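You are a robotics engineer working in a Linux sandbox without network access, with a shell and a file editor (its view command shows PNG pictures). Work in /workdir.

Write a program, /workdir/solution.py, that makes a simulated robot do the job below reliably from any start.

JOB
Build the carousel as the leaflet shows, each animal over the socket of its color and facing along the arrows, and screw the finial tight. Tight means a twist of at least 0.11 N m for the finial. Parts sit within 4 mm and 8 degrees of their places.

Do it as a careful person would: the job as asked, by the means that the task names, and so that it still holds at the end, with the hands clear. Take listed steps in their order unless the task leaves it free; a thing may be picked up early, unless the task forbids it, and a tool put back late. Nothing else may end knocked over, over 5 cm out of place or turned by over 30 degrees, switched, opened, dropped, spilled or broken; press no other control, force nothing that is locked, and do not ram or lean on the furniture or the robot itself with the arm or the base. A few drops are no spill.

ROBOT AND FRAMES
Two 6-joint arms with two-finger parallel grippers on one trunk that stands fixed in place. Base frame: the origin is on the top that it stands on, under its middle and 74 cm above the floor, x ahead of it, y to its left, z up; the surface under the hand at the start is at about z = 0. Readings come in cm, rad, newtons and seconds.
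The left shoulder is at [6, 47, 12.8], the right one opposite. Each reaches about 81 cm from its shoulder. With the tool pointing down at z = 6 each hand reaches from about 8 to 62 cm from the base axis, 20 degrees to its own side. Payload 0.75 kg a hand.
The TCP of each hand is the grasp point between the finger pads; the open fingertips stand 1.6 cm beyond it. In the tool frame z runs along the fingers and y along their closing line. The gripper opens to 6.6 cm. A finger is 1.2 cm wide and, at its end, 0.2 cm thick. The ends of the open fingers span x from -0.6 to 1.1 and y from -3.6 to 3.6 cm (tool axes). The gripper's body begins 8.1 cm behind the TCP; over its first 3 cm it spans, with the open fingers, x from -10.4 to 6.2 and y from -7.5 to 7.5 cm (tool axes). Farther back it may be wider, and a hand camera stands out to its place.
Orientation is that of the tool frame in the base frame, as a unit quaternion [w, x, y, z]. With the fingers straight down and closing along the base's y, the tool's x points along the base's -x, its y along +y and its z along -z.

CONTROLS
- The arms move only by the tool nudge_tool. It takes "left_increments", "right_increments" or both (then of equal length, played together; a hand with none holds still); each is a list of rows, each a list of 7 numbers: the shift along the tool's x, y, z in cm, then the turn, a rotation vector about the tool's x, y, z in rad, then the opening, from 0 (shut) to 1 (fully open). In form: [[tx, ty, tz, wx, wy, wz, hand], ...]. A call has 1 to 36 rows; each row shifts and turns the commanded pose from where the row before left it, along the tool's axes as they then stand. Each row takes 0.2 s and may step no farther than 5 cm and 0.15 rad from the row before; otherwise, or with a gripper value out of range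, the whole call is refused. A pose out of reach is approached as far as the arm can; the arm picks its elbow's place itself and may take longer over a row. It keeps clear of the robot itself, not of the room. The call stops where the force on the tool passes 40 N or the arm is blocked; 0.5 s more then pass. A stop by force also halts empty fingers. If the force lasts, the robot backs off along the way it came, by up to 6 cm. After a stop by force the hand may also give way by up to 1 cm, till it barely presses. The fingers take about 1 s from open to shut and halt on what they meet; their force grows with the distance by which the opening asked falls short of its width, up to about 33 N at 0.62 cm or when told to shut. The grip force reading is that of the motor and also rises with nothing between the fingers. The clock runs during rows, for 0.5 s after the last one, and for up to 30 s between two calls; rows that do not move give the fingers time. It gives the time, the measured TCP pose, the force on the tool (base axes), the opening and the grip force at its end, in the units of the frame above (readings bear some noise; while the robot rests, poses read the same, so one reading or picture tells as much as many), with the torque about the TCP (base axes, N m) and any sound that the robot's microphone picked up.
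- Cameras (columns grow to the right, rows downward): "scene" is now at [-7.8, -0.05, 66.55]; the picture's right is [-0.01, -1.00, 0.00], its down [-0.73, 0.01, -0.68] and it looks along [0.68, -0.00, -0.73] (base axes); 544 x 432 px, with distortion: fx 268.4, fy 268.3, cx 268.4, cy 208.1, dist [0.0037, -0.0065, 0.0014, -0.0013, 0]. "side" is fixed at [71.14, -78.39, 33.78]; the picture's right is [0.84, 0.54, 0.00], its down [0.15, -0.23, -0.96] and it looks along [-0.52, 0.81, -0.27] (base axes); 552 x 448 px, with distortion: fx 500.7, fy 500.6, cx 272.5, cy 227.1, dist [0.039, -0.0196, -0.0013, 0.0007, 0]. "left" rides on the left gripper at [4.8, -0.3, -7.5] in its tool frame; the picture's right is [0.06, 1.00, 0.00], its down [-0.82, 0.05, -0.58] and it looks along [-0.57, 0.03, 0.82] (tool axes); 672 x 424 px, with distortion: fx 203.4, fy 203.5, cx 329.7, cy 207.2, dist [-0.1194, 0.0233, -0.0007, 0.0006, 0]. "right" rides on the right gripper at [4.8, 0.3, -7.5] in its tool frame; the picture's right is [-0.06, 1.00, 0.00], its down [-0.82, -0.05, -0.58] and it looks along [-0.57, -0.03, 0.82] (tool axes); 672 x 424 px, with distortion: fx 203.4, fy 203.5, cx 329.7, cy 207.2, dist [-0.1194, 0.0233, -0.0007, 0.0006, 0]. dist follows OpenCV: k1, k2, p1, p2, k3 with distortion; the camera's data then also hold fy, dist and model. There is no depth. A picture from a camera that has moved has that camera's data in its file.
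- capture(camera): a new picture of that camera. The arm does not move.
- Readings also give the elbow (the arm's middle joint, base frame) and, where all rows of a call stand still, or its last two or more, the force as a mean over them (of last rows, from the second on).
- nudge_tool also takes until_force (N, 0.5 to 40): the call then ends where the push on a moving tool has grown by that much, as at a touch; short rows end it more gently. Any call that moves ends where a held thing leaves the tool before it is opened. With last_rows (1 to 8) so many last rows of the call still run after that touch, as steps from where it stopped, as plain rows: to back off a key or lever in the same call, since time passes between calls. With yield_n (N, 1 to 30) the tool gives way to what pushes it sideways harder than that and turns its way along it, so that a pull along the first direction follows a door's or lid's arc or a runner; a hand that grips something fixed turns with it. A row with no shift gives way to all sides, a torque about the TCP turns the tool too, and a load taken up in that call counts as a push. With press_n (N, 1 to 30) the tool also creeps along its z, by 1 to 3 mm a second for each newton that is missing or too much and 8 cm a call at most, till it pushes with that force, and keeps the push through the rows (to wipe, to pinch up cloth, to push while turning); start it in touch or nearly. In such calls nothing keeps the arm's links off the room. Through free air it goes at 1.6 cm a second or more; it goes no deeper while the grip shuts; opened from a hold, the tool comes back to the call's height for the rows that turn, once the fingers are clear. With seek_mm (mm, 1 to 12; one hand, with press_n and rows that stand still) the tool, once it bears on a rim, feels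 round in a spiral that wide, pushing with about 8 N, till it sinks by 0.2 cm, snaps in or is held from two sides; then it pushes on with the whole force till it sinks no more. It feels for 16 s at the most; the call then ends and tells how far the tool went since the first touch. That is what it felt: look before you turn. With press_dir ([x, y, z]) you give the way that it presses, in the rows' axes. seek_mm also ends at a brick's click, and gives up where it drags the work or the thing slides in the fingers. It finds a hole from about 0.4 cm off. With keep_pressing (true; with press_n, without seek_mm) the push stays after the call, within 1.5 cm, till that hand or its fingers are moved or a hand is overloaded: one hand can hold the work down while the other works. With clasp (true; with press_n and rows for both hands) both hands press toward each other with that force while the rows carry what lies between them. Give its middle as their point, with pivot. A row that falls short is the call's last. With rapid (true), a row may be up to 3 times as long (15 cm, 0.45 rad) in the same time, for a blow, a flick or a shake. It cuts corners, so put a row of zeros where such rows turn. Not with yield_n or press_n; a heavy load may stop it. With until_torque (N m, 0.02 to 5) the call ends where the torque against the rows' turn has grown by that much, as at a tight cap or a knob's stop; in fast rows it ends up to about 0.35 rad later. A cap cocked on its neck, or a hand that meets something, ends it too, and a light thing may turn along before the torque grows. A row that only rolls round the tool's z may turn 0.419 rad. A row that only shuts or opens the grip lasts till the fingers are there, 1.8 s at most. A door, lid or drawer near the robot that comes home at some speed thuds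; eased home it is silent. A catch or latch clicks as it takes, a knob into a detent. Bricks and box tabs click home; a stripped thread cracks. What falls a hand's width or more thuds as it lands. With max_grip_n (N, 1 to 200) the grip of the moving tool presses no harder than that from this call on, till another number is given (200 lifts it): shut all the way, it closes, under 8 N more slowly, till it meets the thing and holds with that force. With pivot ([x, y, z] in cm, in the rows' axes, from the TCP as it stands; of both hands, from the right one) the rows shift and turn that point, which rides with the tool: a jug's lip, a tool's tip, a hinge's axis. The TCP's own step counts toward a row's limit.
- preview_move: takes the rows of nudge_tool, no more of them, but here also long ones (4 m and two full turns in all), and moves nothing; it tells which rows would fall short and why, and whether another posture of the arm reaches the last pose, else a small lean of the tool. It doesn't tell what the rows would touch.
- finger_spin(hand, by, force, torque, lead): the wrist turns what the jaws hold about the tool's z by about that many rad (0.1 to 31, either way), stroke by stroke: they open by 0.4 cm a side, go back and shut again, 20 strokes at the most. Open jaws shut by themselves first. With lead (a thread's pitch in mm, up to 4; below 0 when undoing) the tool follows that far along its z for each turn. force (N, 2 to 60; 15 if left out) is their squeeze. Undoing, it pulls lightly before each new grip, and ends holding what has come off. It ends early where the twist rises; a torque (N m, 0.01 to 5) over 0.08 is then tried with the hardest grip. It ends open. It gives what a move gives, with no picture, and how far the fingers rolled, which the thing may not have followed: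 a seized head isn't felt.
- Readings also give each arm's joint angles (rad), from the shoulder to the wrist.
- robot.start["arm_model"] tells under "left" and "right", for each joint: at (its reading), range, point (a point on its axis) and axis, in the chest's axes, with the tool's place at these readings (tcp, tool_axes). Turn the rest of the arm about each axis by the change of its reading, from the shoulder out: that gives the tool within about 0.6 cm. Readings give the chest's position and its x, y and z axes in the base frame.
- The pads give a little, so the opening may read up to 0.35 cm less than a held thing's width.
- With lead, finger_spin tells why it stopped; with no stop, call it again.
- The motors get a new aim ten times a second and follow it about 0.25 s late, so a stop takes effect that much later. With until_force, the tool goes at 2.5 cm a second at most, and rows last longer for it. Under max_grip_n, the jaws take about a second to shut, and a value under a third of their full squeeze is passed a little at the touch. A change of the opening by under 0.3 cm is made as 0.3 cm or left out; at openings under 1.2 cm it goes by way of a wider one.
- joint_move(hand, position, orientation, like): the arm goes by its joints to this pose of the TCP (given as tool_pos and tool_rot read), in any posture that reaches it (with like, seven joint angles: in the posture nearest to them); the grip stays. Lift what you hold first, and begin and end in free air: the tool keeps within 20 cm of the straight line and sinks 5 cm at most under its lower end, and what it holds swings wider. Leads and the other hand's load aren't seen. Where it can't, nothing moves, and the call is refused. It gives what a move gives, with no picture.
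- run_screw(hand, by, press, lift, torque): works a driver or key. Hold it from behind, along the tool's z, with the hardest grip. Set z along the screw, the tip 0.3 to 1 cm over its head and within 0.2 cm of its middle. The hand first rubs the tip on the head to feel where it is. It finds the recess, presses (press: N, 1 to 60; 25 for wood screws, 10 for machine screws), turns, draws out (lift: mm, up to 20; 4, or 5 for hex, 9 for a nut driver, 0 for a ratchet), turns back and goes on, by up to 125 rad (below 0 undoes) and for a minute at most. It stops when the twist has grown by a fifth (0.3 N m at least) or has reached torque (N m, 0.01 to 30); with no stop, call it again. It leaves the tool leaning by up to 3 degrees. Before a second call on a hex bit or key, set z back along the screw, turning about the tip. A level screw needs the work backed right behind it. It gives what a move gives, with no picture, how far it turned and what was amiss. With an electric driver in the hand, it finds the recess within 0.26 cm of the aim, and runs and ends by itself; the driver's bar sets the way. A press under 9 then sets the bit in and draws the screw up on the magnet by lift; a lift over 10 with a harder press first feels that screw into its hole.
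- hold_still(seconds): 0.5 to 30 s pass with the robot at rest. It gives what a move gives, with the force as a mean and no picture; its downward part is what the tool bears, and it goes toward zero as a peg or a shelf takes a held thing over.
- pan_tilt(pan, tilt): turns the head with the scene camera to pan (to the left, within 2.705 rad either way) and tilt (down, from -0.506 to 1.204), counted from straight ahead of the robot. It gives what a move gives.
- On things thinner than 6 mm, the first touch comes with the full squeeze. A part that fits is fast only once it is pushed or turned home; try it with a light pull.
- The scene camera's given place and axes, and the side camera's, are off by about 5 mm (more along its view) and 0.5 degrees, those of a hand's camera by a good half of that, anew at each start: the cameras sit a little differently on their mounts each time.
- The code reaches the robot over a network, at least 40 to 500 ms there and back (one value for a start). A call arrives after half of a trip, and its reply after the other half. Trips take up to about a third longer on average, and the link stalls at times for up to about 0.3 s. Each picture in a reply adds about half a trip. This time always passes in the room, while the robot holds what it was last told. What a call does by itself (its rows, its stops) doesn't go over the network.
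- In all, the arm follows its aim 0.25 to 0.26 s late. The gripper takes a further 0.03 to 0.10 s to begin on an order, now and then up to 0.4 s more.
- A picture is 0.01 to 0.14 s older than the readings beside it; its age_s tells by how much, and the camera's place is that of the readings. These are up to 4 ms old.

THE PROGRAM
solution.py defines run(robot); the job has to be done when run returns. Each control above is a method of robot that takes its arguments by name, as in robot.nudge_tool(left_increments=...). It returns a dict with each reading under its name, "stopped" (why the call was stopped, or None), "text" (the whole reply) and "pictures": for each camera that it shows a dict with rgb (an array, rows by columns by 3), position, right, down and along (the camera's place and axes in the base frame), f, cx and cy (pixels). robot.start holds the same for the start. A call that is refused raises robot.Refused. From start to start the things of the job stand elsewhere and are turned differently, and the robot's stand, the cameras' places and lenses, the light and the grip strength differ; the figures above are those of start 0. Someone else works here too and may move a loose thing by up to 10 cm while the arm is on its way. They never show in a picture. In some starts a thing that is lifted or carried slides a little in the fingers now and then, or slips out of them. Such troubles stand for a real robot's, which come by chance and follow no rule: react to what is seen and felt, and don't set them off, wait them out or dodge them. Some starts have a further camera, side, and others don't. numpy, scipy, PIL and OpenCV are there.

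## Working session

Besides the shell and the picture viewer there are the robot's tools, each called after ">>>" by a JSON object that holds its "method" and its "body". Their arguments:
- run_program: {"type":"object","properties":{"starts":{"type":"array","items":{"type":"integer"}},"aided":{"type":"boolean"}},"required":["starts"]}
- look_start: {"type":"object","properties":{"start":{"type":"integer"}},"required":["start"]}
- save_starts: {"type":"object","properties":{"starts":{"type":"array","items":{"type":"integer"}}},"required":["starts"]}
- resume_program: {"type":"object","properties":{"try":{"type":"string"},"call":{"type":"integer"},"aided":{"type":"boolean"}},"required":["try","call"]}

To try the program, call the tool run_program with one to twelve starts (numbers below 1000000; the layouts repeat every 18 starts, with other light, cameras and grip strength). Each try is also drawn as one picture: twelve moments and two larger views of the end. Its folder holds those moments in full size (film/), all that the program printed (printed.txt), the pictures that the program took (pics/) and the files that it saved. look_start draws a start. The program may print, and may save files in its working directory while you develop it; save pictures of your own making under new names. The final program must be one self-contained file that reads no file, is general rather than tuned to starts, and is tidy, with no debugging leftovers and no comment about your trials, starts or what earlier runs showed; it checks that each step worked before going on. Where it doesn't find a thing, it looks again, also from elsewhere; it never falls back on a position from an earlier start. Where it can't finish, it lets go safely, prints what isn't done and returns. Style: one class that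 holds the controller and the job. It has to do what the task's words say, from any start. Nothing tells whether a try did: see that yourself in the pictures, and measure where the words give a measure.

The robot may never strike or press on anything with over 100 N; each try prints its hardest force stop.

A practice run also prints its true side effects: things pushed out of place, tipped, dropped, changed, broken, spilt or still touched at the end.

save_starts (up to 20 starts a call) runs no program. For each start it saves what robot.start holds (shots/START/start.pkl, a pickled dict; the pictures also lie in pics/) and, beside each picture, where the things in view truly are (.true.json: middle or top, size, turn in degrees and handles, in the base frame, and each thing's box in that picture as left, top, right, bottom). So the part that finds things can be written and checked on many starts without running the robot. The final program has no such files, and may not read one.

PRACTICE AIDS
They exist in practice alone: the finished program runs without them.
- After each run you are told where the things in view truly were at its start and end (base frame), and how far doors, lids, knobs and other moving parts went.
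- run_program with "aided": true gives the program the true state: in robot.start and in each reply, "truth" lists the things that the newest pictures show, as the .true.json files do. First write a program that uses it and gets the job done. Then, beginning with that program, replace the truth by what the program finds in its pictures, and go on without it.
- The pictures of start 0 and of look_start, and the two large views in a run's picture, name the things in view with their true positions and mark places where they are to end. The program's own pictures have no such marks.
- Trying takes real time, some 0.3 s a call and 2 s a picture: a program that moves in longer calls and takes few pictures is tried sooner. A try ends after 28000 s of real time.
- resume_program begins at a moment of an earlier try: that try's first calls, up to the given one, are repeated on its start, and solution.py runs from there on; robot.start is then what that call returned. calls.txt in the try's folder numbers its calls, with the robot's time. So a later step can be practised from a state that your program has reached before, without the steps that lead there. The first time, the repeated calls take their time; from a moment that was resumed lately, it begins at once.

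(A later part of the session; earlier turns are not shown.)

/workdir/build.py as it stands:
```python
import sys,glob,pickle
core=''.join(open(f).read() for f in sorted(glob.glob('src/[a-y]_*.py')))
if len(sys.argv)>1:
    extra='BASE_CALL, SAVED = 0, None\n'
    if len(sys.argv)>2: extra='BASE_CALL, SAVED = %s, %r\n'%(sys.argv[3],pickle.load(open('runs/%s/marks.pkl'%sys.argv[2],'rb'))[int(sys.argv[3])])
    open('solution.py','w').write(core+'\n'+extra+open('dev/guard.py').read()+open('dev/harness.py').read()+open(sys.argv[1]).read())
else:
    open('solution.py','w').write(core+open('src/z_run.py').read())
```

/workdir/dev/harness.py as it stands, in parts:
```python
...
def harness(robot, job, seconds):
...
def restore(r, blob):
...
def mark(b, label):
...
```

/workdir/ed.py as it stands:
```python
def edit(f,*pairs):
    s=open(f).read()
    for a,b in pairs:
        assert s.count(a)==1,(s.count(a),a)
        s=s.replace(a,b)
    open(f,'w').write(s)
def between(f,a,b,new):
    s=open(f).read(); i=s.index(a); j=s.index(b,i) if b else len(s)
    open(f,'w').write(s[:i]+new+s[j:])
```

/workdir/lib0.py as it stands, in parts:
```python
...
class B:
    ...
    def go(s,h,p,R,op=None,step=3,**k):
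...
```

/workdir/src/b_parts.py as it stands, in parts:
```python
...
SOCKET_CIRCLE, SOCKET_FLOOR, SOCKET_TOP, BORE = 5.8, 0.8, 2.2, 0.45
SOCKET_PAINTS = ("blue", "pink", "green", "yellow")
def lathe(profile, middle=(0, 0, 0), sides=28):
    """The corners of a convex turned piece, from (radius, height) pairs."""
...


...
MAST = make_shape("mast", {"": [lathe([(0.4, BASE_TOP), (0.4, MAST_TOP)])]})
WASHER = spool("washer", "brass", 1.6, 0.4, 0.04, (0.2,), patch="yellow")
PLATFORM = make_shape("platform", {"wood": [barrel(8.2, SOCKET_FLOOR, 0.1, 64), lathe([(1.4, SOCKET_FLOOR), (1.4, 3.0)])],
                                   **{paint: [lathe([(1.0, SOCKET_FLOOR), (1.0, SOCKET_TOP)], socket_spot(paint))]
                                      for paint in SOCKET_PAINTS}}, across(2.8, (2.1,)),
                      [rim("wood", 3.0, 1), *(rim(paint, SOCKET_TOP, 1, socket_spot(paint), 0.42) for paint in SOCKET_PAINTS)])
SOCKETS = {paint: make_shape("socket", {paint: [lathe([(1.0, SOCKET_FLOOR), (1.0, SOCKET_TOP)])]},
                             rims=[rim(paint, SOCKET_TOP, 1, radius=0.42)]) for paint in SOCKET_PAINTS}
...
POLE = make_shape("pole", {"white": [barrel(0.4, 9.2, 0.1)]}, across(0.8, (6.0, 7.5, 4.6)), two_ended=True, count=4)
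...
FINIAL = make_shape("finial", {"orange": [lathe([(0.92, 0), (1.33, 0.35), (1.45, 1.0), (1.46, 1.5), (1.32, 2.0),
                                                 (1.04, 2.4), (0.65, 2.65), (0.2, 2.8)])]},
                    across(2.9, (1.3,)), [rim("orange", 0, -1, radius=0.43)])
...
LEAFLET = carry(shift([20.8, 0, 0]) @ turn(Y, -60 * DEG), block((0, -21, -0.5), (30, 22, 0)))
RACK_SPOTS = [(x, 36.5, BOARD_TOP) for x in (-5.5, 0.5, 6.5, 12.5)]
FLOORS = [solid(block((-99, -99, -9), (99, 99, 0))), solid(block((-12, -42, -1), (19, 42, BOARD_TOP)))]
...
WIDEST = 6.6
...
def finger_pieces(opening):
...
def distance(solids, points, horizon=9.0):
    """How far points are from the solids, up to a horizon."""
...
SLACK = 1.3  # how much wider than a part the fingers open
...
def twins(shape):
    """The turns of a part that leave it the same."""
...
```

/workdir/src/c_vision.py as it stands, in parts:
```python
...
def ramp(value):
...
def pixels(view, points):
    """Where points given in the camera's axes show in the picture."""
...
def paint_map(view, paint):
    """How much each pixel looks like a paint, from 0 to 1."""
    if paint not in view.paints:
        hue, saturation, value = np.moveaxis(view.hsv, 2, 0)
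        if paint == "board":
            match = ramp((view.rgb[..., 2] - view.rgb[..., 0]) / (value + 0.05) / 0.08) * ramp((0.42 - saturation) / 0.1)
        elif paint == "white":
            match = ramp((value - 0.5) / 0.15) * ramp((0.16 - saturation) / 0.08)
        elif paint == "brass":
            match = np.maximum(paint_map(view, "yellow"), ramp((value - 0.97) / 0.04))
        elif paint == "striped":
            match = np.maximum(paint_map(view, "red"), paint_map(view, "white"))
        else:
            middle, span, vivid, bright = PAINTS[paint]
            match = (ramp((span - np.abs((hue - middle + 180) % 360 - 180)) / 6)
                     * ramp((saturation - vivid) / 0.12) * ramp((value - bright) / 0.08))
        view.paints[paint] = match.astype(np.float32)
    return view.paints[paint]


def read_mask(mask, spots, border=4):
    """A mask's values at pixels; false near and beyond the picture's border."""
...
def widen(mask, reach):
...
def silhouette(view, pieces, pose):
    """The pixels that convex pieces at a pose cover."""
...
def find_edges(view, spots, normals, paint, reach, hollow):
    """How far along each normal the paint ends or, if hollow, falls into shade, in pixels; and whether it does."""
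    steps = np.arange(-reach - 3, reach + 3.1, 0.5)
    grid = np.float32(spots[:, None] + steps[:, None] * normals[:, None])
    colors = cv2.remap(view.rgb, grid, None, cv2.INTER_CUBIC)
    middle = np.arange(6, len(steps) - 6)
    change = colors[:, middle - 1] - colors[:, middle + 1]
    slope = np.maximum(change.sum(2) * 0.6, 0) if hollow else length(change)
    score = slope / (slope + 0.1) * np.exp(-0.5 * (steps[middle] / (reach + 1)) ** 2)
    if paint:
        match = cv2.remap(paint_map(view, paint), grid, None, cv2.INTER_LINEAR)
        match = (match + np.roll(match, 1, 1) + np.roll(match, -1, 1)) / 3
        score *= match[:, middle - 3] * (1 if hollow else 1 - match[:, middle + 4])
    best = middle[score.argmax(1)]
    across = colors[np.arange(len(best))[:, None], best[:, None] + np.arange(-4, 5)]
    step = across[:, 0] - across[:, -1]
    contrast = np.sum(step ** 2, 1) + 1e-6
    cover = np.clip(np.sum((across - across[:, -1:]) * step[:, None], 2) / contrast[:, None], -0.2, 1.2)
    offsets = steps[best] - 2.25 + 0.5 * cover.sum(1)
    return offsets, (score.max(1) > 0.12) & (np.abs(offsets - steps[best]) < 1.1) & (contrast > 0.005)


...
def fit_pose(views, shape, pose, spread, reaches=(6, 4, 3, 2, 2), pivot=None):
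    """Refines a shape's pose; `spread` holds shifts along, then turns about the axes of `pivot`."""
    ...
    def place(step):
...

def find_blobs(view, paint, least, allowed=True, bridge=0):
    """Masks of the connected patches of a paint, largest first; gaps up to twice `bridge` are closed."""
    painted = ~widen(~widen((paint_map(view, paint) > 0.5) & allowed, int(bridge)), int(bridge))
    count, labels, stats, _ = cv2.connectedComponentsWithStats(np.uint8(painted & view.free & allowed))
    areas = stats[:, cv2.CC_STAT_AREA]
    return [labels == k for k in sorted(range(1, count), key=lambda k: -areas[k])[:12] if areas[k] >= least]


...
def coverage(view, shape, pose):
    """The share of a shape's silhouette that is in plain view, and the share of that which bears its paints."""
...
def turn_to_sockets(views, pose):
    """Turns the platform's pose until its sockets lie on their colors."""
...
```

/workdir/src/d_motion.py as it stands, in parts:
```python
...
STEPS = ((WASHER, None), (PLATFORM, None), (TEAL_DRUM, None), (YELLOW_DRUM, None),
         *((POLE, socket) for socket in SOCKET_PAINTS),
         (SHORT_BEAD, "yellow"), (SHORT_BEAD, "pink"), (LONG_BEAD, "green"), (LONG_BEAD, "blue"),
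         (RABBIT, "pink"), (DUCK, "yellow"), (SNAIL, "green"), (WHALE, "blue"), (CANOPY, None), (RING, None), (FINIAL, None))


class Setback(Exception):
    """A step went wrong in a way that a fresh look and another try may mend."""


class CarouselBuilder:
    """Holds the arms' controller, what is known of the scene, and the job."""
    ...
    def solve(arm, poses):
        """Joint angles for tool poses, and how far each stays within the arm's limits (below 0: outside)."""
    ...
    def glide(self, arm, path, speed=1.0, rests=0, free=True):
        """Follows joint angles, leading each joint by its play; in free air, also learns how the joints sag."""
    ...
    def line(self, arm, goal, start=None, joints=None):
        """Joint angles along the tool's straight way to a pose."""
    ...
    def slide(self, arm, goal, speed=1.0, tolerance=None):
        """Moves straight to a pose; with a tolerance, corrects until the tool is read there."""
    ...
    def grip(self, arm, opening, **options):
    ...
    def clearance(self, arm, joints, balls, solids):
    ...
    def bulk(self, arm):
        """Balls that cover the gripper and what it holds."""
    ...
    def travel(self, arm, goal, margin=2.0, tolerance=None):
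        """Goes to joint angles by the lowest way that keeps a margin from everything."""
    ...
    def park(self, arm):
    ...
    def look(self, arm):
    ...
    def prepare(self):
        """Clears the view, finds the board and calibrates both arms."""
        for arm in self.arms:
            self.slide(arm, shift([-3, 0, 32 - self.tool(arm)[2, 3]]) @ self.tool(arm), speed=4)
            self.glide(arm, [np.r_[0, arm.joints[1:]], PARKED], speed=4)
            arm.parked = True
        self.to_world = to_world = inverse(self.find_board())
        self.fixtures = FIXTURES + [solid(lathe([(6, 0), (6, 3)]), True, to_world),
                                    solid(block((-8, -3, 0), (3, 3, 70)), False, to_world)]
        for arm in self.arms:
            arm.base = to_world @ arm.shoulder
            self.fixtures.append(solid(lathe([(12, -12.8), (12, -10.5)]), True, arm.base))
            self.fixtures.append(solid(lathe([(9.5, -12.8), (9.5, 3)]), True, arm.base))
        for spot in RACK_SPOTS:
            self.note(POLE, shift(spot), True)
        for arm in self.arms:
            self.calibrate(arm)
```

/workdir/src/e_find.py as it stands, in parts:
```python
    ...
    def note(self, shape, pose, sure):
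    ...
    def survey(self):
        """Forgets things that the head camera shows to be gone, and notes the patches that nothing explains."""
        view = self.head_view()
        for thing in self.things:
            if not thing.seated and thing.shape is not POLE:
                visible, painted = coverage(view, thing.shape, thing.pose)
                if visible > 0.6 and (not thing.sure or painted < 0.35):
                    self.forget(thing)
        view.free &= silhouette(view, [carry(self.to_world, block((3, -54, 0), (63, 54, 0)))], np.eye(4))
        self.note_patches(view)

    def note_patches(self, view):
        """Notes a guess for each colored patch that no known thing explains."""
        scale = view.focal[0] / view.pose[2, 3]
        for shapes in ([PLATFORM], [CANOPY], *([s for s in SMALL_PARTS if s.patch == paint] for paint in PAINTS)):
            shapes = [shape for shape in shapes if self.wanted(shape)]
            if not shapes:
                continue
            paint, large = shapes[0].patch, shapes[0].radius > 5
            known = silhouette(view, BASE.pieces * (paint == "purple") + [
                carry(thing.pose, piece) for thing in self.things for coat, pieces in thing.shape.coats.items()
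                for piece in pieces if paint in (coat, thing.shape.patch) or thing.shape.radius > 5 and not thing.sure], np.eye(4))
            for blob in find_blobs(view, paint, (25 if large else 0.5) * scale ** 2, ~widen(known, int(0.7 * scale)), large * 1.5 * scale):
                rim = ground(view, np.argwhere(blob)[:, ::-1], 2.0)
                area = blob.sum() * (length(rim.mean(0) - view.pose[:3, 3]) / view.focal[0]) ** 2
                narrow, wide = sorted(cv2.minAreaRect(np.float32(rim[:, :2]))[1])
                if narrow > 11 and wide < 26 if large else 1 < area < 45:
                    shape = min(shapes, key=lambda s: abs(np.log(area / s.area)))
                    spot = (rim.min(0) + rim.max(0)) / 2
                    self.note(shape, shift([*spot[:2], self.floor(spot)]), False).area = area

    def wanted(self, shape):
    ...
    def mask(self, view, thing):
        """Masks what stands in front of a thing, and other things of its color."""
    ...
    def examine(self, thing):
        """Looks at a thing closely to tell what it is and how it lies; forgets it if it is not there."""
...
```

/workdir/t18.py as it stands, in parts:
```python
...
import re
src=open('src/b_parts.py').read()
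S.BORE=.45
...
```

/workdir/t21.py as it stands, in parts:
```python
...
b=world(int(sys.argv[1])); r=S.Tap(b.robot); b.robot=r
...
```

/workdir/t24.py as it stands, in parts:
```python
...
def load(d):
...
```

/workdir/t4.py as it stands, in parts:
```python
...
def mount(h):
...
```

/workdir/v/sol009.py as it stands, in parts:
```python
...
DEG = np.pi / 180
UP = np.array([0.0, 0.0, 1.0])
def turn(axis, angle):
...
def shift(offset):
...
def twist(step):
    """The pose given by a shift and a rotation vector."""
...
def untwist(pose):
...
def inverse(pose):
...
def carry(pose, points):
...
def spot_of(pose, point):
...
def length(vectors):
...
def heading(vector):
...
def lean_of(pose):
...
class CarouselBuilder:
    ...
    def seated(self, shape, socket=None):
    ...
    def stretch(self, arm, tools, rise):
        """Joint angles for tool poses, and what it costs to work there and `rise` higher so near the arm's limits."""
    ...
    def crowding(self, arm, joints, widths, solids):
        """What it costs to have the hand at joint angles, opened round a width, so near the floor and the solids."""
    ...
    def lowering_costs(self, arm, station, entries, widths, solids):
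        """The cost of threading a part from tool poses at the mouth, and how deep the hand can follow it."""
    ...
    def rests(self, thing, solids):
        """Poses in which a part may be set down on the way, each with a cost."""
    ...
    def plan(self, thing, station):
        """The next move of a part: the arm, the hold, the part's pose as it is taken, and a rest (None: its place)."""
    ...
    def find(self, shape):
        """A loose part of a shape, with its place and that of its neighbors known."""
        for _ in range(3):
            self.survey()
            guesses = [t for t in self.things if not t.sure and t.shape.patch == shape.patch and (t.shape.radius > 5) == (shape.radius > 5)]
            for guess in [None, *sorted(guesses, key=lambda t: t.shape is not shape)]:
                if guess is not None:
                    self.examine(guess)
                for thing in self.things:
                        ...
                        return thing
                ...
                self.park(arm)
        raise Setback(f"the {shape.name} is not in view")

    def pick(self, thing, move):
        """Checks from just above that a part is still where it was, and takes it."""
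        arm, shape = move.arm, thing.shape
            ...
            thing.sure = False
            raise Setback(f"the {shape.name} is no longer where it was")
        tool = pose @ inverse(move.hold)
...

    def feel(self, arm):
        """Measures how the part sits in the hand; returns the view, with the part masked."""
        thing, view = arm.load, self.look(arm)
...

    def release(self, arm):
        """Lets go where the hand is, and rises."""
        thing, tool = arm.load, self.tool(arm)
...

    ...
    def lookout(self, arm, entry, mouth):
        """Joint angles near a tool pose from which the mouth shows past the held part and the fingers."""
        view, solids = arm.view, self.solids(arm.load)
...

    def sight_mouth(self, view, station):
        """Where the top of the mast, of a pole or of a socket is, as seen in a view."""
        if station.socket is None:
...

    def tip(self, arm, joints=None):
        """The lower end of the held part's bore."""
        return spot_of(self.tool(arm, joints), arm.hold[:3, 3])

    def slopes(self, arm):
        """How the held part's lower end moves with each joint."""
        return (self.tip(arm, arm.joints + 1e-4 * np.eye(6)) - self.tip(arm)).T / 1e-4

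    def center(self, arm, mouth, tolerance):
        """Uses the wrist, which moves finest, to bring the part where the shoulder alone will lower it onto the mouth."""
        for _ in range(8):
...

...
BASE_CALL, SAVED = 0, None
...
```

View /workdir/v/a.png

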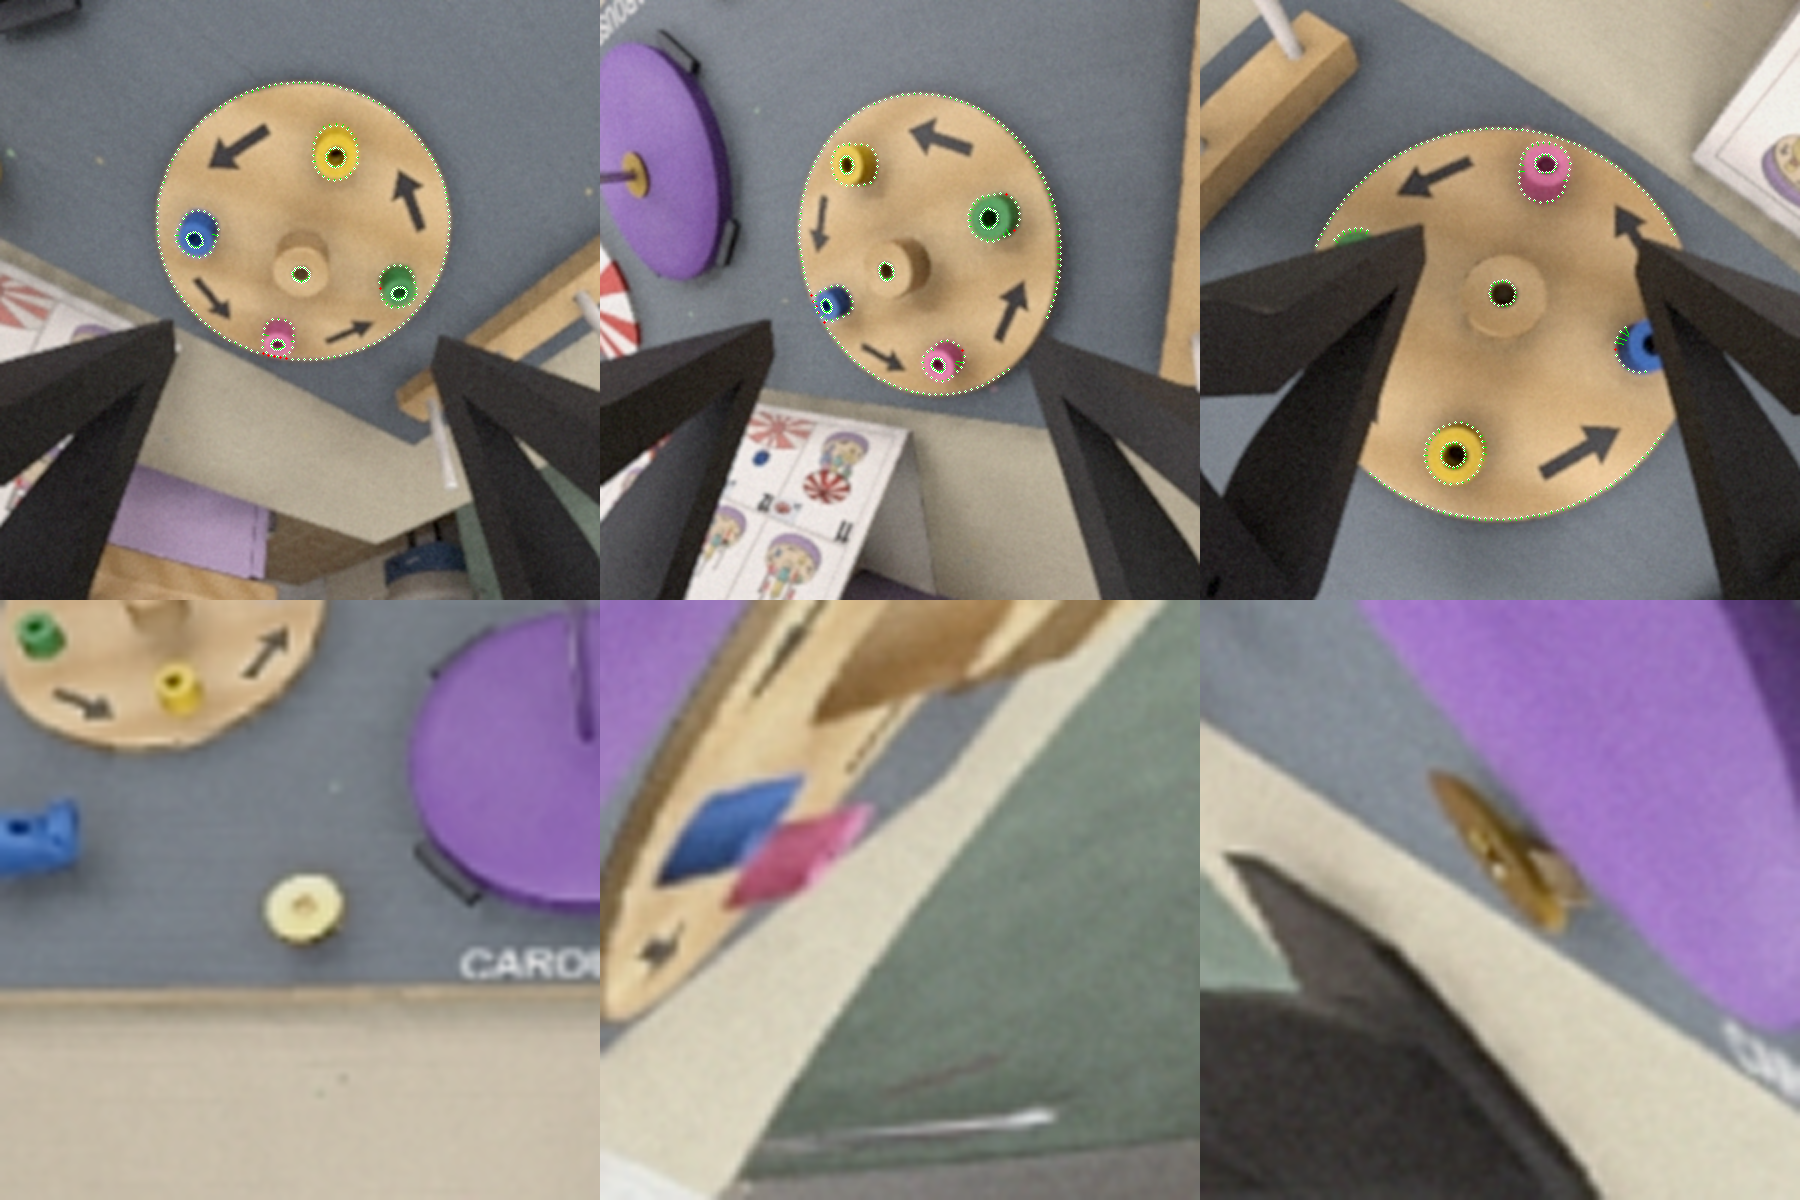

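```bash
cd /workdir && cat t20.py t21.py; (timeout 500 python3 t20.py q 0 4 6 > o1.txt &  timeout 500 python3 t20.py q 9 13 2 > o2.txt; wait); cat o1.txt o2.txt
```

```text
# planner dry run on layouts with perfect execution
from solution import *
from replay import *
import sys,time
def world(k):
    r=Ideal(k); b=CarouselBuilder(r); C=CarouselBuilder.calibrate; CarouselBuilder.calibrate=lambda s,a:None; b.prepare(); CarouselBuilder.calibrate=C
    b.survey(); guesses=b.things; b.things=[]
    T=r.start['truth']; W=b.to_world
    N={'brass washer':[WASHER],'carousel platform':[PLATFORM],'column drum':[TEAL_DRUM,YELLOW_DRUM],'striped canopy':[CANOPY],'crown ring':[RING],'carousel pole':[POLE]*4,'short bead':[SHORT_BEAD]*2,'wooden duck':[DUCK],'long bead':[LONG_BEAD]*2,'wooden whale':[WHALE],'wooden rabbit':[RABBIT],'wooden snail':[SNAIL]}
    w=[t for t in T if t['name']=='brass washer']
    if w: W=shift(np.array([-8.5,12.5,2.2])-w[0]['centre'])
    for t in T:
        if t['name'] not in N: continue
        s=N[t['name']].pop(0)
        R=turn(Z,t['yaw']*DEG)@(turn(Y,t['tilt']*DEG) if s.rounded else turn(X,t['tilt']*DEG))
        p=W@shift(t['centre'])@R@shift(-s.middle); p[2,3]+=max(0,-carry(p,s.corners)[:,2].min())
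        b.note(s,p,True)
    for g in guesses:
        if all(length(spot_of(t.pose,t.shape.middle)[:2]-g.pose[:2,3])>2.5 for t in b.things) and b.wanted(g.shape): b.note(g.shape,g.pose,True)
    return b
def tdesc(arm,tool): 
    z=tool[:3,2]; return 'az%4.0f tilt%3.0f %s'%(heading(z)/DEG,np.arccos(-z[2])/DEG,'top' if tool[2,0]>0 else 'low')
def simulate(b,verbose=True):
    for shape,socket in STEPS:
        c=[t for t in b.things if t.shape is shape and not t.seated]; st=b.station(shape,socket)
        if not c: print('missing',shape.name); th=b.note(shape,st.seats[0],True); th.seated=True; th.socket=socket; continue
        th=c[0]; t0=time.time(); txt=''; seat=st.seats[0]; cost=None
        for i in range(4):
            try: p=b.plan(th,st)
            except Setback as e: txt+=' FAIL'; break
            cost=cost or p.cost
            txt+=' [%s w%.1f pick %s'%(p.arm.name[0],p.width,tdesc(p.arm,p.pose@inverse(p.hold)))
            if p.rest is None:
                ent=shift(st.depth*UP)@st.seats@inverse(p.hold); cs,dp=b.lowering_costs(p.arm,st,ent,np.full(len(ent),p.width),b.solids(th,False)); j=(cs+st.costs).argmin(); seat=st.seats[j]
                txt+=' -> %s drop %.1f]'%(tdesc(p.arm,ent[j]),st.depth-dp[j]); break
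            txt+=' -> rest %s lean %.0f]'%(p.rest[:2,3].round(),lean_of(p.rest)/DEG); th.pose=p.rest
        if verbose or 'FAIL' in txt or 'rest' in txt or cost>5: print('%-11s %-6s %4.1f %.1fs'%(shape.name,socket or '',cost or -1,time.time()-t0),txt,flush=True)
        th.pose=seat; th.seated=True; th.socket=socket
if __name__=='__main__':
  for k in sys.argv[2:]:
    print('==',k); simulate(world(int(k)),sys.argv[1]=='v')
# dry run of the dev job with faked vision
import solution as S, sys
from t20 import *
b=world(int(sys.argv[1])); r=S.Tap(b.robot); b.robot=r
S.fit_pose=lambda views,shape,pose,*a,**k:(pose,1.0)
CarouselBuilder.survey=lambda s:None; CarouselBuilder.examine=lambda s,t:True
def look(s,arm):
    arm.view=s.hand_view(arm,r.start['pictures'][arm.name],arm.reading,arm.width)
    if arm.load: arm.width=arm.held
    return arm.view
CarouselBuilder.look=look
S.SAVED=snapshot(b); S.LAST=int(sys.argv[2]); S.job(r); print(len(r.log),r.r.rows*.2+len(r.log)*.7)
== 0
duck        yellow  7.3 2.1s  [r w1.6 pick az 130 tilt  0 top -> rest [-19.  -8.] lean 0] [l w1.6 pick az-120 tilt 38 top -> az  -0 tilt 38 top drop 0.0]
snail       green   7.0 1.7s  [r w1.6 pick az 180 tilt  0 top -> rest [-19.  -8.] lean 0] [l w1.6 pick az-120 tilt 38 top -> az -90 tilt 38 top drop 0.0]
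== 4
rabbit      pink   13.9 1.9s  [l w5.1 pick az -87 tilt 38 top -> rest [ 1. 22.] lean 0] [l w1.6 pick az  30 tilt 38 top -> az  -0 tilt 38 top drop 0.0]
duck        yellow  7.3 2.3s  [r w1.6 pick az-156 tilt  0 top -> rest [-20. -16.] lean 0] [l w1.6 pick az-120 tilt 38 top -> az  -0 tilt 38 top drop 0.0]
snail       green   7.0 1.9s  [r w1.6 pick az 180 tilt  8 top -> rest [-21. -16.] lean 0] [l w1.6 pick az-120 tilt 38 top -> az -90 tilt 38 top drop 0.0]
== 6
duck        yellow 14.1 2.2s  [r w5.1 pick az  26 tilt 38 low -> rest [ -7. -17.] lean 0] [l w1.6 pick az -60 tilt 38 top -> az  -0 tilt 38 top drop 0.0]
snail       green   7.0 3.6s  [l w1.6 pick az 180 tilt  0 top -> rest [-21.  11.] lean 0] [l w1.6 pick az-150 tilt 38 top -> az -90 tilt 38 top drop 0.0]
whale       blue   -1.0 2.9s  FAIL
== 9
snail       green   7.0 1.8s  [r w1.6 pick az 180 tilt  8 top -> rest [ -7. -17.] lean 0] [r w1.6 pick az -30 tilt 38 top -> az  90 tilt 38 top drop 0.0]
== 13
whale       blue   -1.0 2.3s  FAIL
== 2
duck        yellow -1.0 2.0s  FAIL
snail       green   7.0 2.8s  [r w1.6 pick az  -0 tilt 30 low -> rest [-21.   5.] lean 0] [l w1.6 pick az-120 tilt 38 top -> az  -0 tilt 38 top drop 0.0]
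whale       blue    7.0 2.8s  [l w1.6 pick az -87 tilt  7 low -> rest [-20.   5.] lean 0] [r w1.6 pick az 120 tilt 38 top -> az  -0 tilt 38 top drop 0.0]
```

```bash
cd /workdir && python3 - <<'E'
from ed import *
edit('src/c_vision.py',
('''            match = ramp((value - 0.5) / 0.15) * ramp((0.16 - saturation) / 0.08)
''','''            match = ramp((value - 0.27) / 0.1) * ramp((0.24 - saturation) / 0.1)
'''),
('''            match = np.maximum(paint_map(view, "yellow"), ramp((value - 0.97) / 0.04))
''','''            glint = ramp((value - 0.9) / 0.06) * ramp((saturation - 0.16) / 0.08) * ramp((14 - np.abs(hue - 58)) / 6)
            match = np.max([paint_map(view, "yellow"), glint, ramp((value - 0.97) / 0.04)], 0)
'''),
('''            match = np.maximum(paint_map(view, "red"), paint_map(view, "white"))
''','''            match = np.maximum(paint_map(view, "red"), paint_map(view, "white") * ramp((value - 0.5) / 0.15))
'''),
("(1 if hollow else 1 - match[:, middle + 4])",'(1 if hollow or paint == "white" else 1 - match[:, middle + 4])'),
('''def find_blobs(''','''def best_fit(views, shape, poses, spread, reaches=(6, 4, 3, 2, 2), pivot=None, enough=0.75):
    """The best fit from several first guesses, the likeliest of which comes first."""
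    best = (poses[0], 0.0)
    for pose in poses:
        found = fit_pose(views, shape, pose, spread, reaches, pivot)
        if found[1] > best[1] * 1.05:
            best = found
        if best[1] > enough:
            break
    return best


def find_blobs('''))
edit('src/b_parts.py',('''RACK_SPOTS = [''','''WASHER_SPOT = (-8.5, 12.5, 2.0)
RACK_SPOTS = ['''))
edit('src/e_find.py',('''        self.note_patches(view)

''','''        self.note_patches(view)
        if any(thing.seated and thing.shape is PLATFORM for thing in self.things):
            self.track_platform(view)

    def track_platform(self, view, span=0.25):
        """Measures how the platform has turned on the mast, and turns what rides on it along."""
        platform, free = self.seated(PLATFORM), view.free
        others = [carry(t.pose, piece) for t in self.things if t.sure and t.pose[2, 3] > platform.pose[2, 3] + 0.5
                  and (t.seated or t.shape.radius > 5) for piece in t.shape.pieces]
        view.free = free & ~widen(silhouette(view, others + MAST.pieces, np.eye(4)), 1)
        guesses = platform.pose @ turn(Z, np.array([0, -0.4, 0.4, -1, 1]) * span)
        found = [fit_pose([view], PLATFORM, pose, [0.2, 0.2, 0.1, 1e-4, 1e-4, 0.1], (6, 4, 3, 2))[0] for pose in guesses]
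        votes = [sum(np.sum(silhouette(view, PLATFORM.coats[paint], pose) & view.free & (paint_map(view, paint) > 0.5))
                     for paint in SOCKET_PAINTS) * (1 + 0.05 * (k == 0)) for k, pose in enumerate(found)]
        view.free = free
        if max(votes) > 1.5 * (view.focal[0] / length(view.pose[:3, 3] - platform.pose[:3, 3])) ** 2:
            turned = turn(Z, heading(found[np.argmax(votes)][:3, 0]) - heading(platform.pose[:3, 0]))
            for thing in self.things:
                if thing is platform or thing.seated and thing.socket:
                    thing.pose = turned @ thing.pose

'''))
edit('src/d_motion.py',('''            self.note(POLE, shift(spot), True)
''','''            self.note(POLE, shift(spot), True)
        self.note(WASHER, shift(WASHER_SPOT), True)
'''),
('''class Setback(''','''PROBES = np.r_[np.zeros((1, 3)), lathe([(0.11, 0)], sides=6)[[0, 3, 1, 4, 2, 5]], lathe([(0.22, 0)], sides=11)]


class Setback('''))
edit('src/d_motion.py',('''(FINIAL, None))


PROBES''','''(FINIAL, None))
PROBES'''))
E
cat > src/g_work.py <<'E'
    # ---- handling the parts

    def find(self, shape):
        """A loose part of a shape, with its place and that of its neighbors known."""
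        for _ in range(3):
            self.survey()
            guesses = [t for t in self.things if not t.sure and t.shape.patch == shape.patch and (t.shape.radius > 5) == (shape.radius > 5)]
            for guess in [None, *sorted(guesses, key=lambda t: t.shape is not shape)]:
                if guess is not None:
                    self.examine(guess)
                for thing in self.things:
                    if thing.shape is shape and thing.sure and not thing.seated:
                        for other in self.things:
                            if not other.sure and length(other.pose[:2, 3] - thing.pose[:2, 3]) < 6 + other.shape.radius + shape.radius:
                                self.examine(other)
                        return thing
            for arm in self.arms:
                self.park(arm)
        raise Setback(f"the {shape.name} is not in view")

    def pick(self, thing, move):
        """Checks from just above that a part is still where it was, and takes it."""
        arm, shape = move.arm, thing.shape
        arm.opening = min(WIDEST, move.width + 2 * SLACK)
        self.travel(arm, self.solve(arm, shift(5 * UP) @ move.pose @ inverse(move.hold))[0])
        view = self.mask(self.look(arm), thing)
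        pose, share = best_fit([view], shape, shift(2 * PROBES[:7]) @ move.pose, [0.3, 0.3, 0.05, 0.004, 0.004, 0.02], (8, 5, 3, 2, 2))
        if share < 0.35:
            thing.sure = False
            raise Setback(f"the {shape.name} is no longer where it was")
        tool = pose @ inverse(move.hold)
        arm.opening = min(WIDEST, move.width + SLACK)
        self.slide(arm, shift(2 * UP) @ tool, speed=2, tolerance=0.2)
        self.slide(arm, tool, tolerance=0.13)
        self.grip(arm, 0)
        miss = untwist(inverse(self.tool(arm)) @ tool)
        arm.load, arm.hold, arm.held = thing, twist(miss * [1, 0, 1, 0, 1, 0]) @ move.hold, move.width
        self.slide(arm, shift(5 * UP) @ self.tool(arm), speed=1.5)
        self.feel(arm)

    def feel(self, arm):
        """Measures how the part sits in the hand; returns the view, with the part masked."""
        shape, view = arm.load.shape, self.look(arm)
        if abs(arm.width - arm.held) > 0.65 or arm.width < 0.25:
            raise Setback(f"the {shape.name} is not in the hand")
        pads, large = view.tool @ shift([0.35, 0, 1]), shape.radius > 5
        slips = [twist([x, 0, z, 0, angle, 0]) for x, z, angle in SLIPS]
        guesses = pads @ np.array(slips) @ inverse(pads) @ view.tool @ arm.hold
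        if shape is PLATFORM:
            guesses = np.array([turn_to_sockets([view], pose) for pose in guesses])
        pose, arm.share = best_fit([view], shape, guesses, [0.15, 0.05, 0.1, 0.01 + 0.01 * large, 0.04, 0.01 + 0.01 * large],
                                   (14, 8, 5, 3, 2, 2) if large else (8, 5, 3, 2, 2), pads, enough=0.7)
        arm.hold = inverse(view.tool) @ pose
        view.free &= ~widen(silhouette(view, shape.pieces, pose), 3)
        return view

    def release(self, arm):
        """Lets go where the hand is, and rises."""
        thing, tool = arm.load, self.tool(arm)
        thing.pose = tool @ arm.hold
        self.grip(arm, arm.held + SLACK)
        arm.load = None
        self.slide(arm, shift(4 * UP) @ tool, speed=1.5)

    def put(self, arm, rests, extra=0.0):
        """Sets the held part down in the best of some resting poses."""
        thing, solids = arm.load, self.solids(arm.load, floors=False)
        poses = (rests[:, None] @ twins(thing.shape)).reshape(-1, 4, 4)
        tools = poses @ inverse(arm.hold)
        joints, costs = self.stretch(arm, tools, 5.0)
        costs += np.repeat(extra + np.zeros(len(rests)), len(poses) // len(rests)) + 4 * tools[:, 2, 1] ** 2
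        usable = np.isfinite(costs) & (tools[:, 2, 2] < -0.3)
        costs[usable] += np.minimum(self.crowding(arm, joints[usable], np.full(usable.sum(), arm.held), solids), 50)
        if not usable.any():
            raise Setback(f"no place to set the {thing.shape.name} down")
        rest = poses[np.where(usable, costs, np.inf).argmin()]
        self.travel(arm, self.solve(arm, shift(5 * UP) @ rest @ inverse(arm.hold))[0])
        self.feel(arm)
        tool = rest @ inverse(arm.hold)
        self.slide(arm, shift(UP) @ tool, tolerance=0.3)
        self.glide(arm, self.line(arm, shift(-0.15 * UP) @ tool), speed=0.5, free=False)
        self.release(arm)
        thing.pose = rest
        self.examine(thing)

    def lookout(self, arm, entry, mouth):
        """Joint angles near a tool pose from which the mouth shows past the held part and the fingers."""
        view, solids = arm.view, self.solids(arm.load)
        hand = view.pose @ inverse(arm.mount)
        free = ~widen(silhouette(view, finger_pieces(arm.width), hand) | silhouette(view, arm.load.shape.pieces, hand @ arm.hold), 6)
        spans, angles = np.array(list(product(np.arange(0, 16, 0.5), np.arange(-180, 180, 20) * DEG))).T
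        steps = spot_of(turn(Z, heading(entry[:3, 0]) + angles), (1, 0, 0)) * spans[:, None]
        tools = shift(steps + 1.3 * UP) @ entry
        joints, room = self.solve(arm, tools)
        shown = read_mask(free, pixels(view, carry(inverse(tools @ arm.mount), lathe([(0.9, 0)], mouth, 8)))).all(1)
        usable = shown & (room > 0.02) & (np.abs(joints - self.solve(arm, entry)[0]).max(1) < 0.7)
        for k in np.flatnonzero(usable):
            way = self.line(arm, shift(1.3 * UP) @ entry, tools[k], joints[k])
            ray = mouth + np.linspace(0.25, 0.9, 12)[:, None] * (spot_of(tools[k], arm.mount[:3, 3]) - mouth)
            if self.clearance(arm, np.vstack([joints[k], way]), self.bulk(arm), solids).min() > 0.5 and distance(solids, ray).min() > 0.5:
                return joints[k]
        return self.solve(arm, shift(1.3 * UP) @ entry)[0]

    def sight_mouth(self, view, station):
        """Where the top of the mast, of a pole or of a socket is, as seen in a view."""
        if station.socket is None:
            shape, pose = MAST, np.eye(4)
        elif station.shape is POLE:
            shape, pose = SOCKETS[station.socket], shift(station.mouth - SOCKET_TOP * UP)
        else:
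            shape, pose = POLE, shift(station.mouth - POLE.height * UP)
        view.free &= silhouette(view, [lathe([(1.7, -0.6), (1.7, 0)], station.mouth)], np.eye(4))
        guesses = shift(1.5 * PROBES[[0, 7, 9, 11, 13, 15, 17]]) @ pose
        found, share = best_fit([view], shape, guesses, [0.3, 0.3, 1e-3, 1e-4, 1e-4, 1e-4], (6, 4, 3, 2, 2), enough=0.85)
        return station.mouth + found[:3, 3] - pose[:3, 3], share

    def tip(self, arm, joints=None):
        """The lower end of the held part's bore."""
        return spot_of(self.tool(arm, joints), arm.hold[:3, 3])

    def slopes(self, arm):
        """How the held part's lower end moves with each joint."""
        return (self.tip(arm, arm.joints + 1e-4 * np.eye(6)) - self.tip(arm)).T / 1e-4

    def center(self, arm, mouth):
        """Uses the wrist, which moves finest, to bring the part where the shoulder alone will lower it onto the mouth."""
        for _ in range(4):
            slopes = self.slopes(arm)[:, [1, 3, 4]]
            change = np.linalg.lstsq(slopes, mouth - self.tip(arm), rcond=1e-3)[0][1:]
            if length(slopes[:2, 1:] @ change) < 0.05:
                break
            moving = np.r_[0, 0, 0, np.abs(slopes[:2, 1:] * change).max(0) > 0.025, 0]
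            goal = arm.joints + moving * np.r_[0, 0, 0, change, 0]
            self.glide(arm, [goal + moving * np.r_[0, 0, 0, 0.012 * np.sign(slopes[2, 1:]), 0], goal], speed=0.3)

    def nod(self, arm, height, free):
        """Brings the part's lower end to a height by the shoulder alone."""
        self.glide(arm, arm.joints + np.eye(6)[1] * (height - self.tip(arm)[2]) / self.slopes(arm)[2, 1], speed=0.3, free=free)

    def enter(self, arm, mouth, probes):
        """Dabs the part at the mouth and around it until it goes in."""
        for probe in probes:
            self.center(arm, mouth + probe)
            self.nod(arm, mouth[2] - 0.6, free=False)
            if self.tip(arm)[2] < mouth[2] - 0.3:
                self.nod(arm, mouth[2] - 1.0, free=False)
                if self.tip(arm)[2] < mouth[2] - 0.7:
                    return True
            self.nod(arm, mouth[2] + 0.6, free=True)
        return False

    def insert(self, arm, shape, socket):
        """Threads the held part, lowers it and lets go."""
        thing, station = arm.load, self.station(shape, socket)
        entries = shift(station.depth * UP) @ station.seats @ inverse(arm.hold)
        costs, depths = self.lowering_costs(arm, station, entries, np.full(len(entries), arm.held), self.solids(thing, floors=False))
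        best = (costs + station.costs).argmin()
        if np.isinf(costs[best]):
            return self.put(arm, *self.rests(thing, self.solids(thing, floors=False)))
        for probes in (PROBES[:1].repeat(2, 0), PROBES[:7], PROBES[7:]):
            self.travel(arm, self.lookout(arm, shift(station.depth * UP) @ station.seats[best] @ inverse(arm.hold), station.mouth), margin=1.5)
            view = self.feel(arm)
            if socket:
                self.track_platform(view, span=0.1)
                station = self.station(shape, socket)
            mouth, share = self.sight_mouth(view, station)
            entry = shift(mouth - station.seats[best, :3, 3]) @ station.seats[best]
            self.slide(arm, shift(1.3 * UP) @ entry @ inverse(arm.hold), tolerance=0.3)
            self.feel(arm)
            self.slide(arm, shift(0.6 * UP) @ entry @ inverse(arm.hold), tolerance=0.2)
            if self.enter(arm, mouth, probes):
                break
            self.slide(arm, shift(1.3 * UP) @ entry @ inverse(arm.hold))
        else:
            raise Setback(f"the {shape.name} does not go in")
        drift = (station.mouth - mouth) * (socket is not None and shape is not POLE) * depths[best] / (POLE.height - 1.4)
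        self.glide(arm, self.line(arm, shift(drift - (depths[best] - 0.05) * UP) @ entry @ inverse(arm.hold)), speed=0.8, free=False)
        self.release(arm)
        thing.pose, thing.seated, thing.socket = station.seats[best], True, socket
        self.verify(arm, thing)

    def verify(self, arm, thing):
        """Looks whether a part sits in its place."""
        view = self.look(arm)
        if thing.socket or thing.shape is PLATFORM:
            self.track_platform(view)
        self.mask(view, thing)
        pose, share = fit_pose([view], thing.shape, thing.pose, [0.2, 0.2, 0.3, 0.02, 0.02, 0.1])
        return pose, share, coverage(view, thing.shape, pose)
E
python3 - <<'E'
from ed import *
edit('/workdir/src/d_motion.py',('''PROBES = np''','''# how a part may have slid between the pads: along the tool's x and z, and about its y
SLIPS = ((0, 0, 0), (0, 0, 0.15), (0, 0, -0.15), (0.35, 0.35, 0), (-0.35, 0.35, 0), (0, 0, 0.35), (0, 0, -0.35))
PROBES = np'''))
E
cat > dev/trace.py <<'E'
# ---- tracing
def _wrap(name, after, before=None):
    f = getattr(CarouselBuilder, name)
    def g(b, *a, **k):
        x = before(b, *a, **k) if before else None
        r = f(b, *a, **k); after(b, r, x, *a, **k); return r
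    setattr(CarouselBuilder, name, g)
_f = lambda v, d=1: '[' + ' '.join('%.*f' % (d, x) for x in v) + ']'
_K = np.array([10, 10, 10, 57.3, 57.3, 57.3])
_c = lambda b: BASE_CALL + len(b.robot.log)
def _pads(h, h0): P = shift([0.35, 0, 1]); return _f(untwist(inverse(P) @ h @ inverse(h0) @ P) * _K)
_wrap('plan', lambda b, m, x, th, st: print(' plan', m.arm.name, 'cost %.1f w %.1f' % (m.cost, m.width), 'at', _f(th.pose[:3, 3]), 'lean %.0f' % (lean_of(th.pose) / DEG), '' if m.rest is None else 'rest ' + _f(m.rest[:3, 3])))
_wrap('feel', lambda b, v, h0, arm: print('  feel', _c(b), _pads(arm.hold, h0), 'sh %.2f w %.2f' % (arm.share, arm.width)), lambda b, arm: arm.hold)
_wrap('sight_mouth', lambda b, r, x, v, st: print('  mouth', _f((r[0] - st.mouth)[:2] * 10), 'sh %.2f' % r[1]))
_wrap('examine', lambda b, r, x, t: print(' examine', _c(b), x, '->', t.shape.name if r else None, _f(t.pose[:3, 3]), 'lean %.0f' % (lean_of(t.pose) / DEG)), lambda b, t: t.shape.name)
_yaw = lambda b: heading(b.seated(PLATFORM).pose[:3, 0]) / DEG
_wrap('track_platform', lambda b, r, y0, v, **k: abs(_yaw(b) - y0) > 0.7 and print('  yaw %.1f -> %.1f' % (y0, _yaw(b)), 'head' * (v.focal[0] > 240)), lambda b, v, **k: _yaw(b))
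_M = {}
_wrap('enter', lambda b, r, x, arm, mouth, probes: print('  enter', r, ' '.join(_M['log'])), lambda b, arm, mouth, probes: _M.update(mouth=mouth, log=[]))
_wrap('nod', lambda b, r, x, arm, h, free: free or _M['log'].append(_f((b.tip(arm) - _M['mouth']) * 10) + '%.0fN' % b.robot.last[arm.name + '_force'][2]))
_wrap('release', lambda b, r, x, arm: None, lambda b, arm: print('  release', _c(b), _f(b.tip(arm), 2), 'F', _f(b.robot.last[arm.name + '_force'], 0)))
_wrap('verify', lambda b, r, x, arm, th: r is not None and print('  verify', _c(b), _f(untwist(inverse(th.pose) @ r[0]) * _K), 'sh %.2f' % r[1], 'cov', _f(r[2], 2)))
E
cat > dev/e5.py <<'E'
def job(r):
    if SAVED: b = restore(r, SAVED)
    else: b = CarouselBuilder(r); b.prepare(); b.park(b.arms[1])
    fails = 0
    for shape, socket in STEPS[sum(t.seated for t in b.things):LAST]:
        for i in range(6):
            if any(t.seated and t.shape is shape and t.socket == socket for t in b.things): break
            mark(b, shape.name + ' ' + str(socket))
            try:
                th = b.find(shape); m = b.plan(th, b.station(shape, socket)); b.pick(th, m)
                if m.rest is None: b.insert(m.arm, shape, socket)
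                else: b.put(m.arm, m.rest[None])
            except Setback as e:
                print('SETBACK', e); fails += 1
                if any(a.load for a in b.arms) or fails > 3: raise
        else: raise Setback('too many')
    mark(b, 'end')
    for a in b.arms: b.park(a)
LAST = 18
def run(robot): harness(robot, job, 3000)
E
sed -i "s#open('dev/harness.py').read()+#open('dev/harness.py').read()+open('dev/trace.py').read()+#" build.py
sed -i 's/^S.fit_pose=.*/S.fit_pose=lambda views,shape,pose,*a,**k:(pose,1.0); S.turn_to_sockets=lambda v,p:p; CarouselBuilder.track_platform=lambda *a,**k:None/' t21.py
python3 build.py dev/e5.py && timeout 550 python3 t21.py 0 18 | tail -40 | cut -c1-200
```

```text
  feel 455 [0.0 -0.0 0.0 -0.0 0.0 0.0] sh 1.00 w 1.60
  release 461 [-18.93 -7.56 0.27] F [0 -0 -0]
-- snail green call 463 t 0.0
 plan left cost 1.2 w 1.6 at [-19.1 -8.1 0.0] lean 0 
  feel 477 [0.0 -0.0 -0.0 -0.0 0.0 0.0] sh 1.00 w 1.60
  feel 478 [-0.0 -0.0 0.0 -0.0 0.0 0.0] sh 1.00 w 1.60
  mouth [0.0 0.0] sh 1.00
  feel 483 [-0.0 0.0 0.0 0.0 0.0 0.0] sh 1.00 w 1.60
  enter True [0.1 -0.0 -6.0]-0N [0.1 -0.1 -10.0]-0N
  release 493 [5.43 -0.39 8.96] F [-1 -0 -0]
  verify 495 [0.0 0.0 0.0 0.0 0.0 0.0] sh 1.00 cov [0.58 0.00]
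-- whale blue call 495 t 0.0
 plan left cost 1.6 w 1.6 at [-5.0 25.5 1.3] lean 0 
  feel 508 [0.0 -0.0 -0.0 -0.0 -0.0 0.0] sh 1.00 w 1.60
  feel 509 [0.0 0.0 -0.0 0.0 -0.0 -0.0] sh 1.00 w 1.60
  mouth [0.0 0.0] sh 1.00
  feel 514 [-0.0 0.0 0.0 -0.0 0.0 0.0] sh 1.00 w 1.60
  enter True [-0.0 0.1 -18.5]-0N [-0.0 0.1 -10.0]-0N
  release 524 [-5.47 -0.01 7.75] F [-1 -0 -0]
  verify 526 [0.0 0.0 0.0 0.0 0.0 0.0] sh 1.00 cov [0.68 0.00]
-- canopy None call 526 t 0.0
 plan right cost 1.2 w 2.6 at [6.2 -21.2 1.2] lean 0 
  feel 540 [0.0 -0.0 0.0 0.0 -0.0 -0.0] sh 1.00 w 2.60
  feel 541 [-0.0 -0.0 0.0 0.0 -0.0 0.0] sh 1.00 w 2.60
  mouth [0.0 0.0] sh 1.00
  feel 546 [-0.0 -0.0 0.0 -0.0 0.0 0.0] sh 1.00 w 2.60
  enter True [-0.8 -1.2 9.4]-0N [0.4 0.5 -6.0]-0N [0.6 0.8 -10.0]-0N
  release 558 [0.06 0.24 14.26] F [0 -0 -0]
  verify 560 [0.0 0.0 0.0 0.0 0.0 0.0] sh 1.00 cov [0.56 0.59]
-- crown ring None call 560 t 0.0
 plan right cost 2.5 w 2.8 at [20.3 -35.3 0.7] lean 37 
  feel 573 [0.0 0.0 -0.0 -0.0 -0.0 0.0] sh 1.00 w 2.80
  feel 574 [-0.0 0.0 -0.0 -0.0 -0.0 0.0] sh 1.00 w 2.80
  mouth [0.0 0.0] sh 1.00
  feel 579 [-0.0 0.0 0.0 0.0 0.0 -0.0] sh 1.00 w 2.80
  enter True [1.5 2.2 -21.5]-0N [0.9 1.2 -10.0]-0N
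  release 589 [0.22 -0.11 18.60] F [0 -0 -0]
  verify 591 [0.0 0.0 0.0 0.0 0.0 0.0] sh 1.00 cov [1.00 0.00]
-- end call 591 t 0.0
593 957.9000000000001
```

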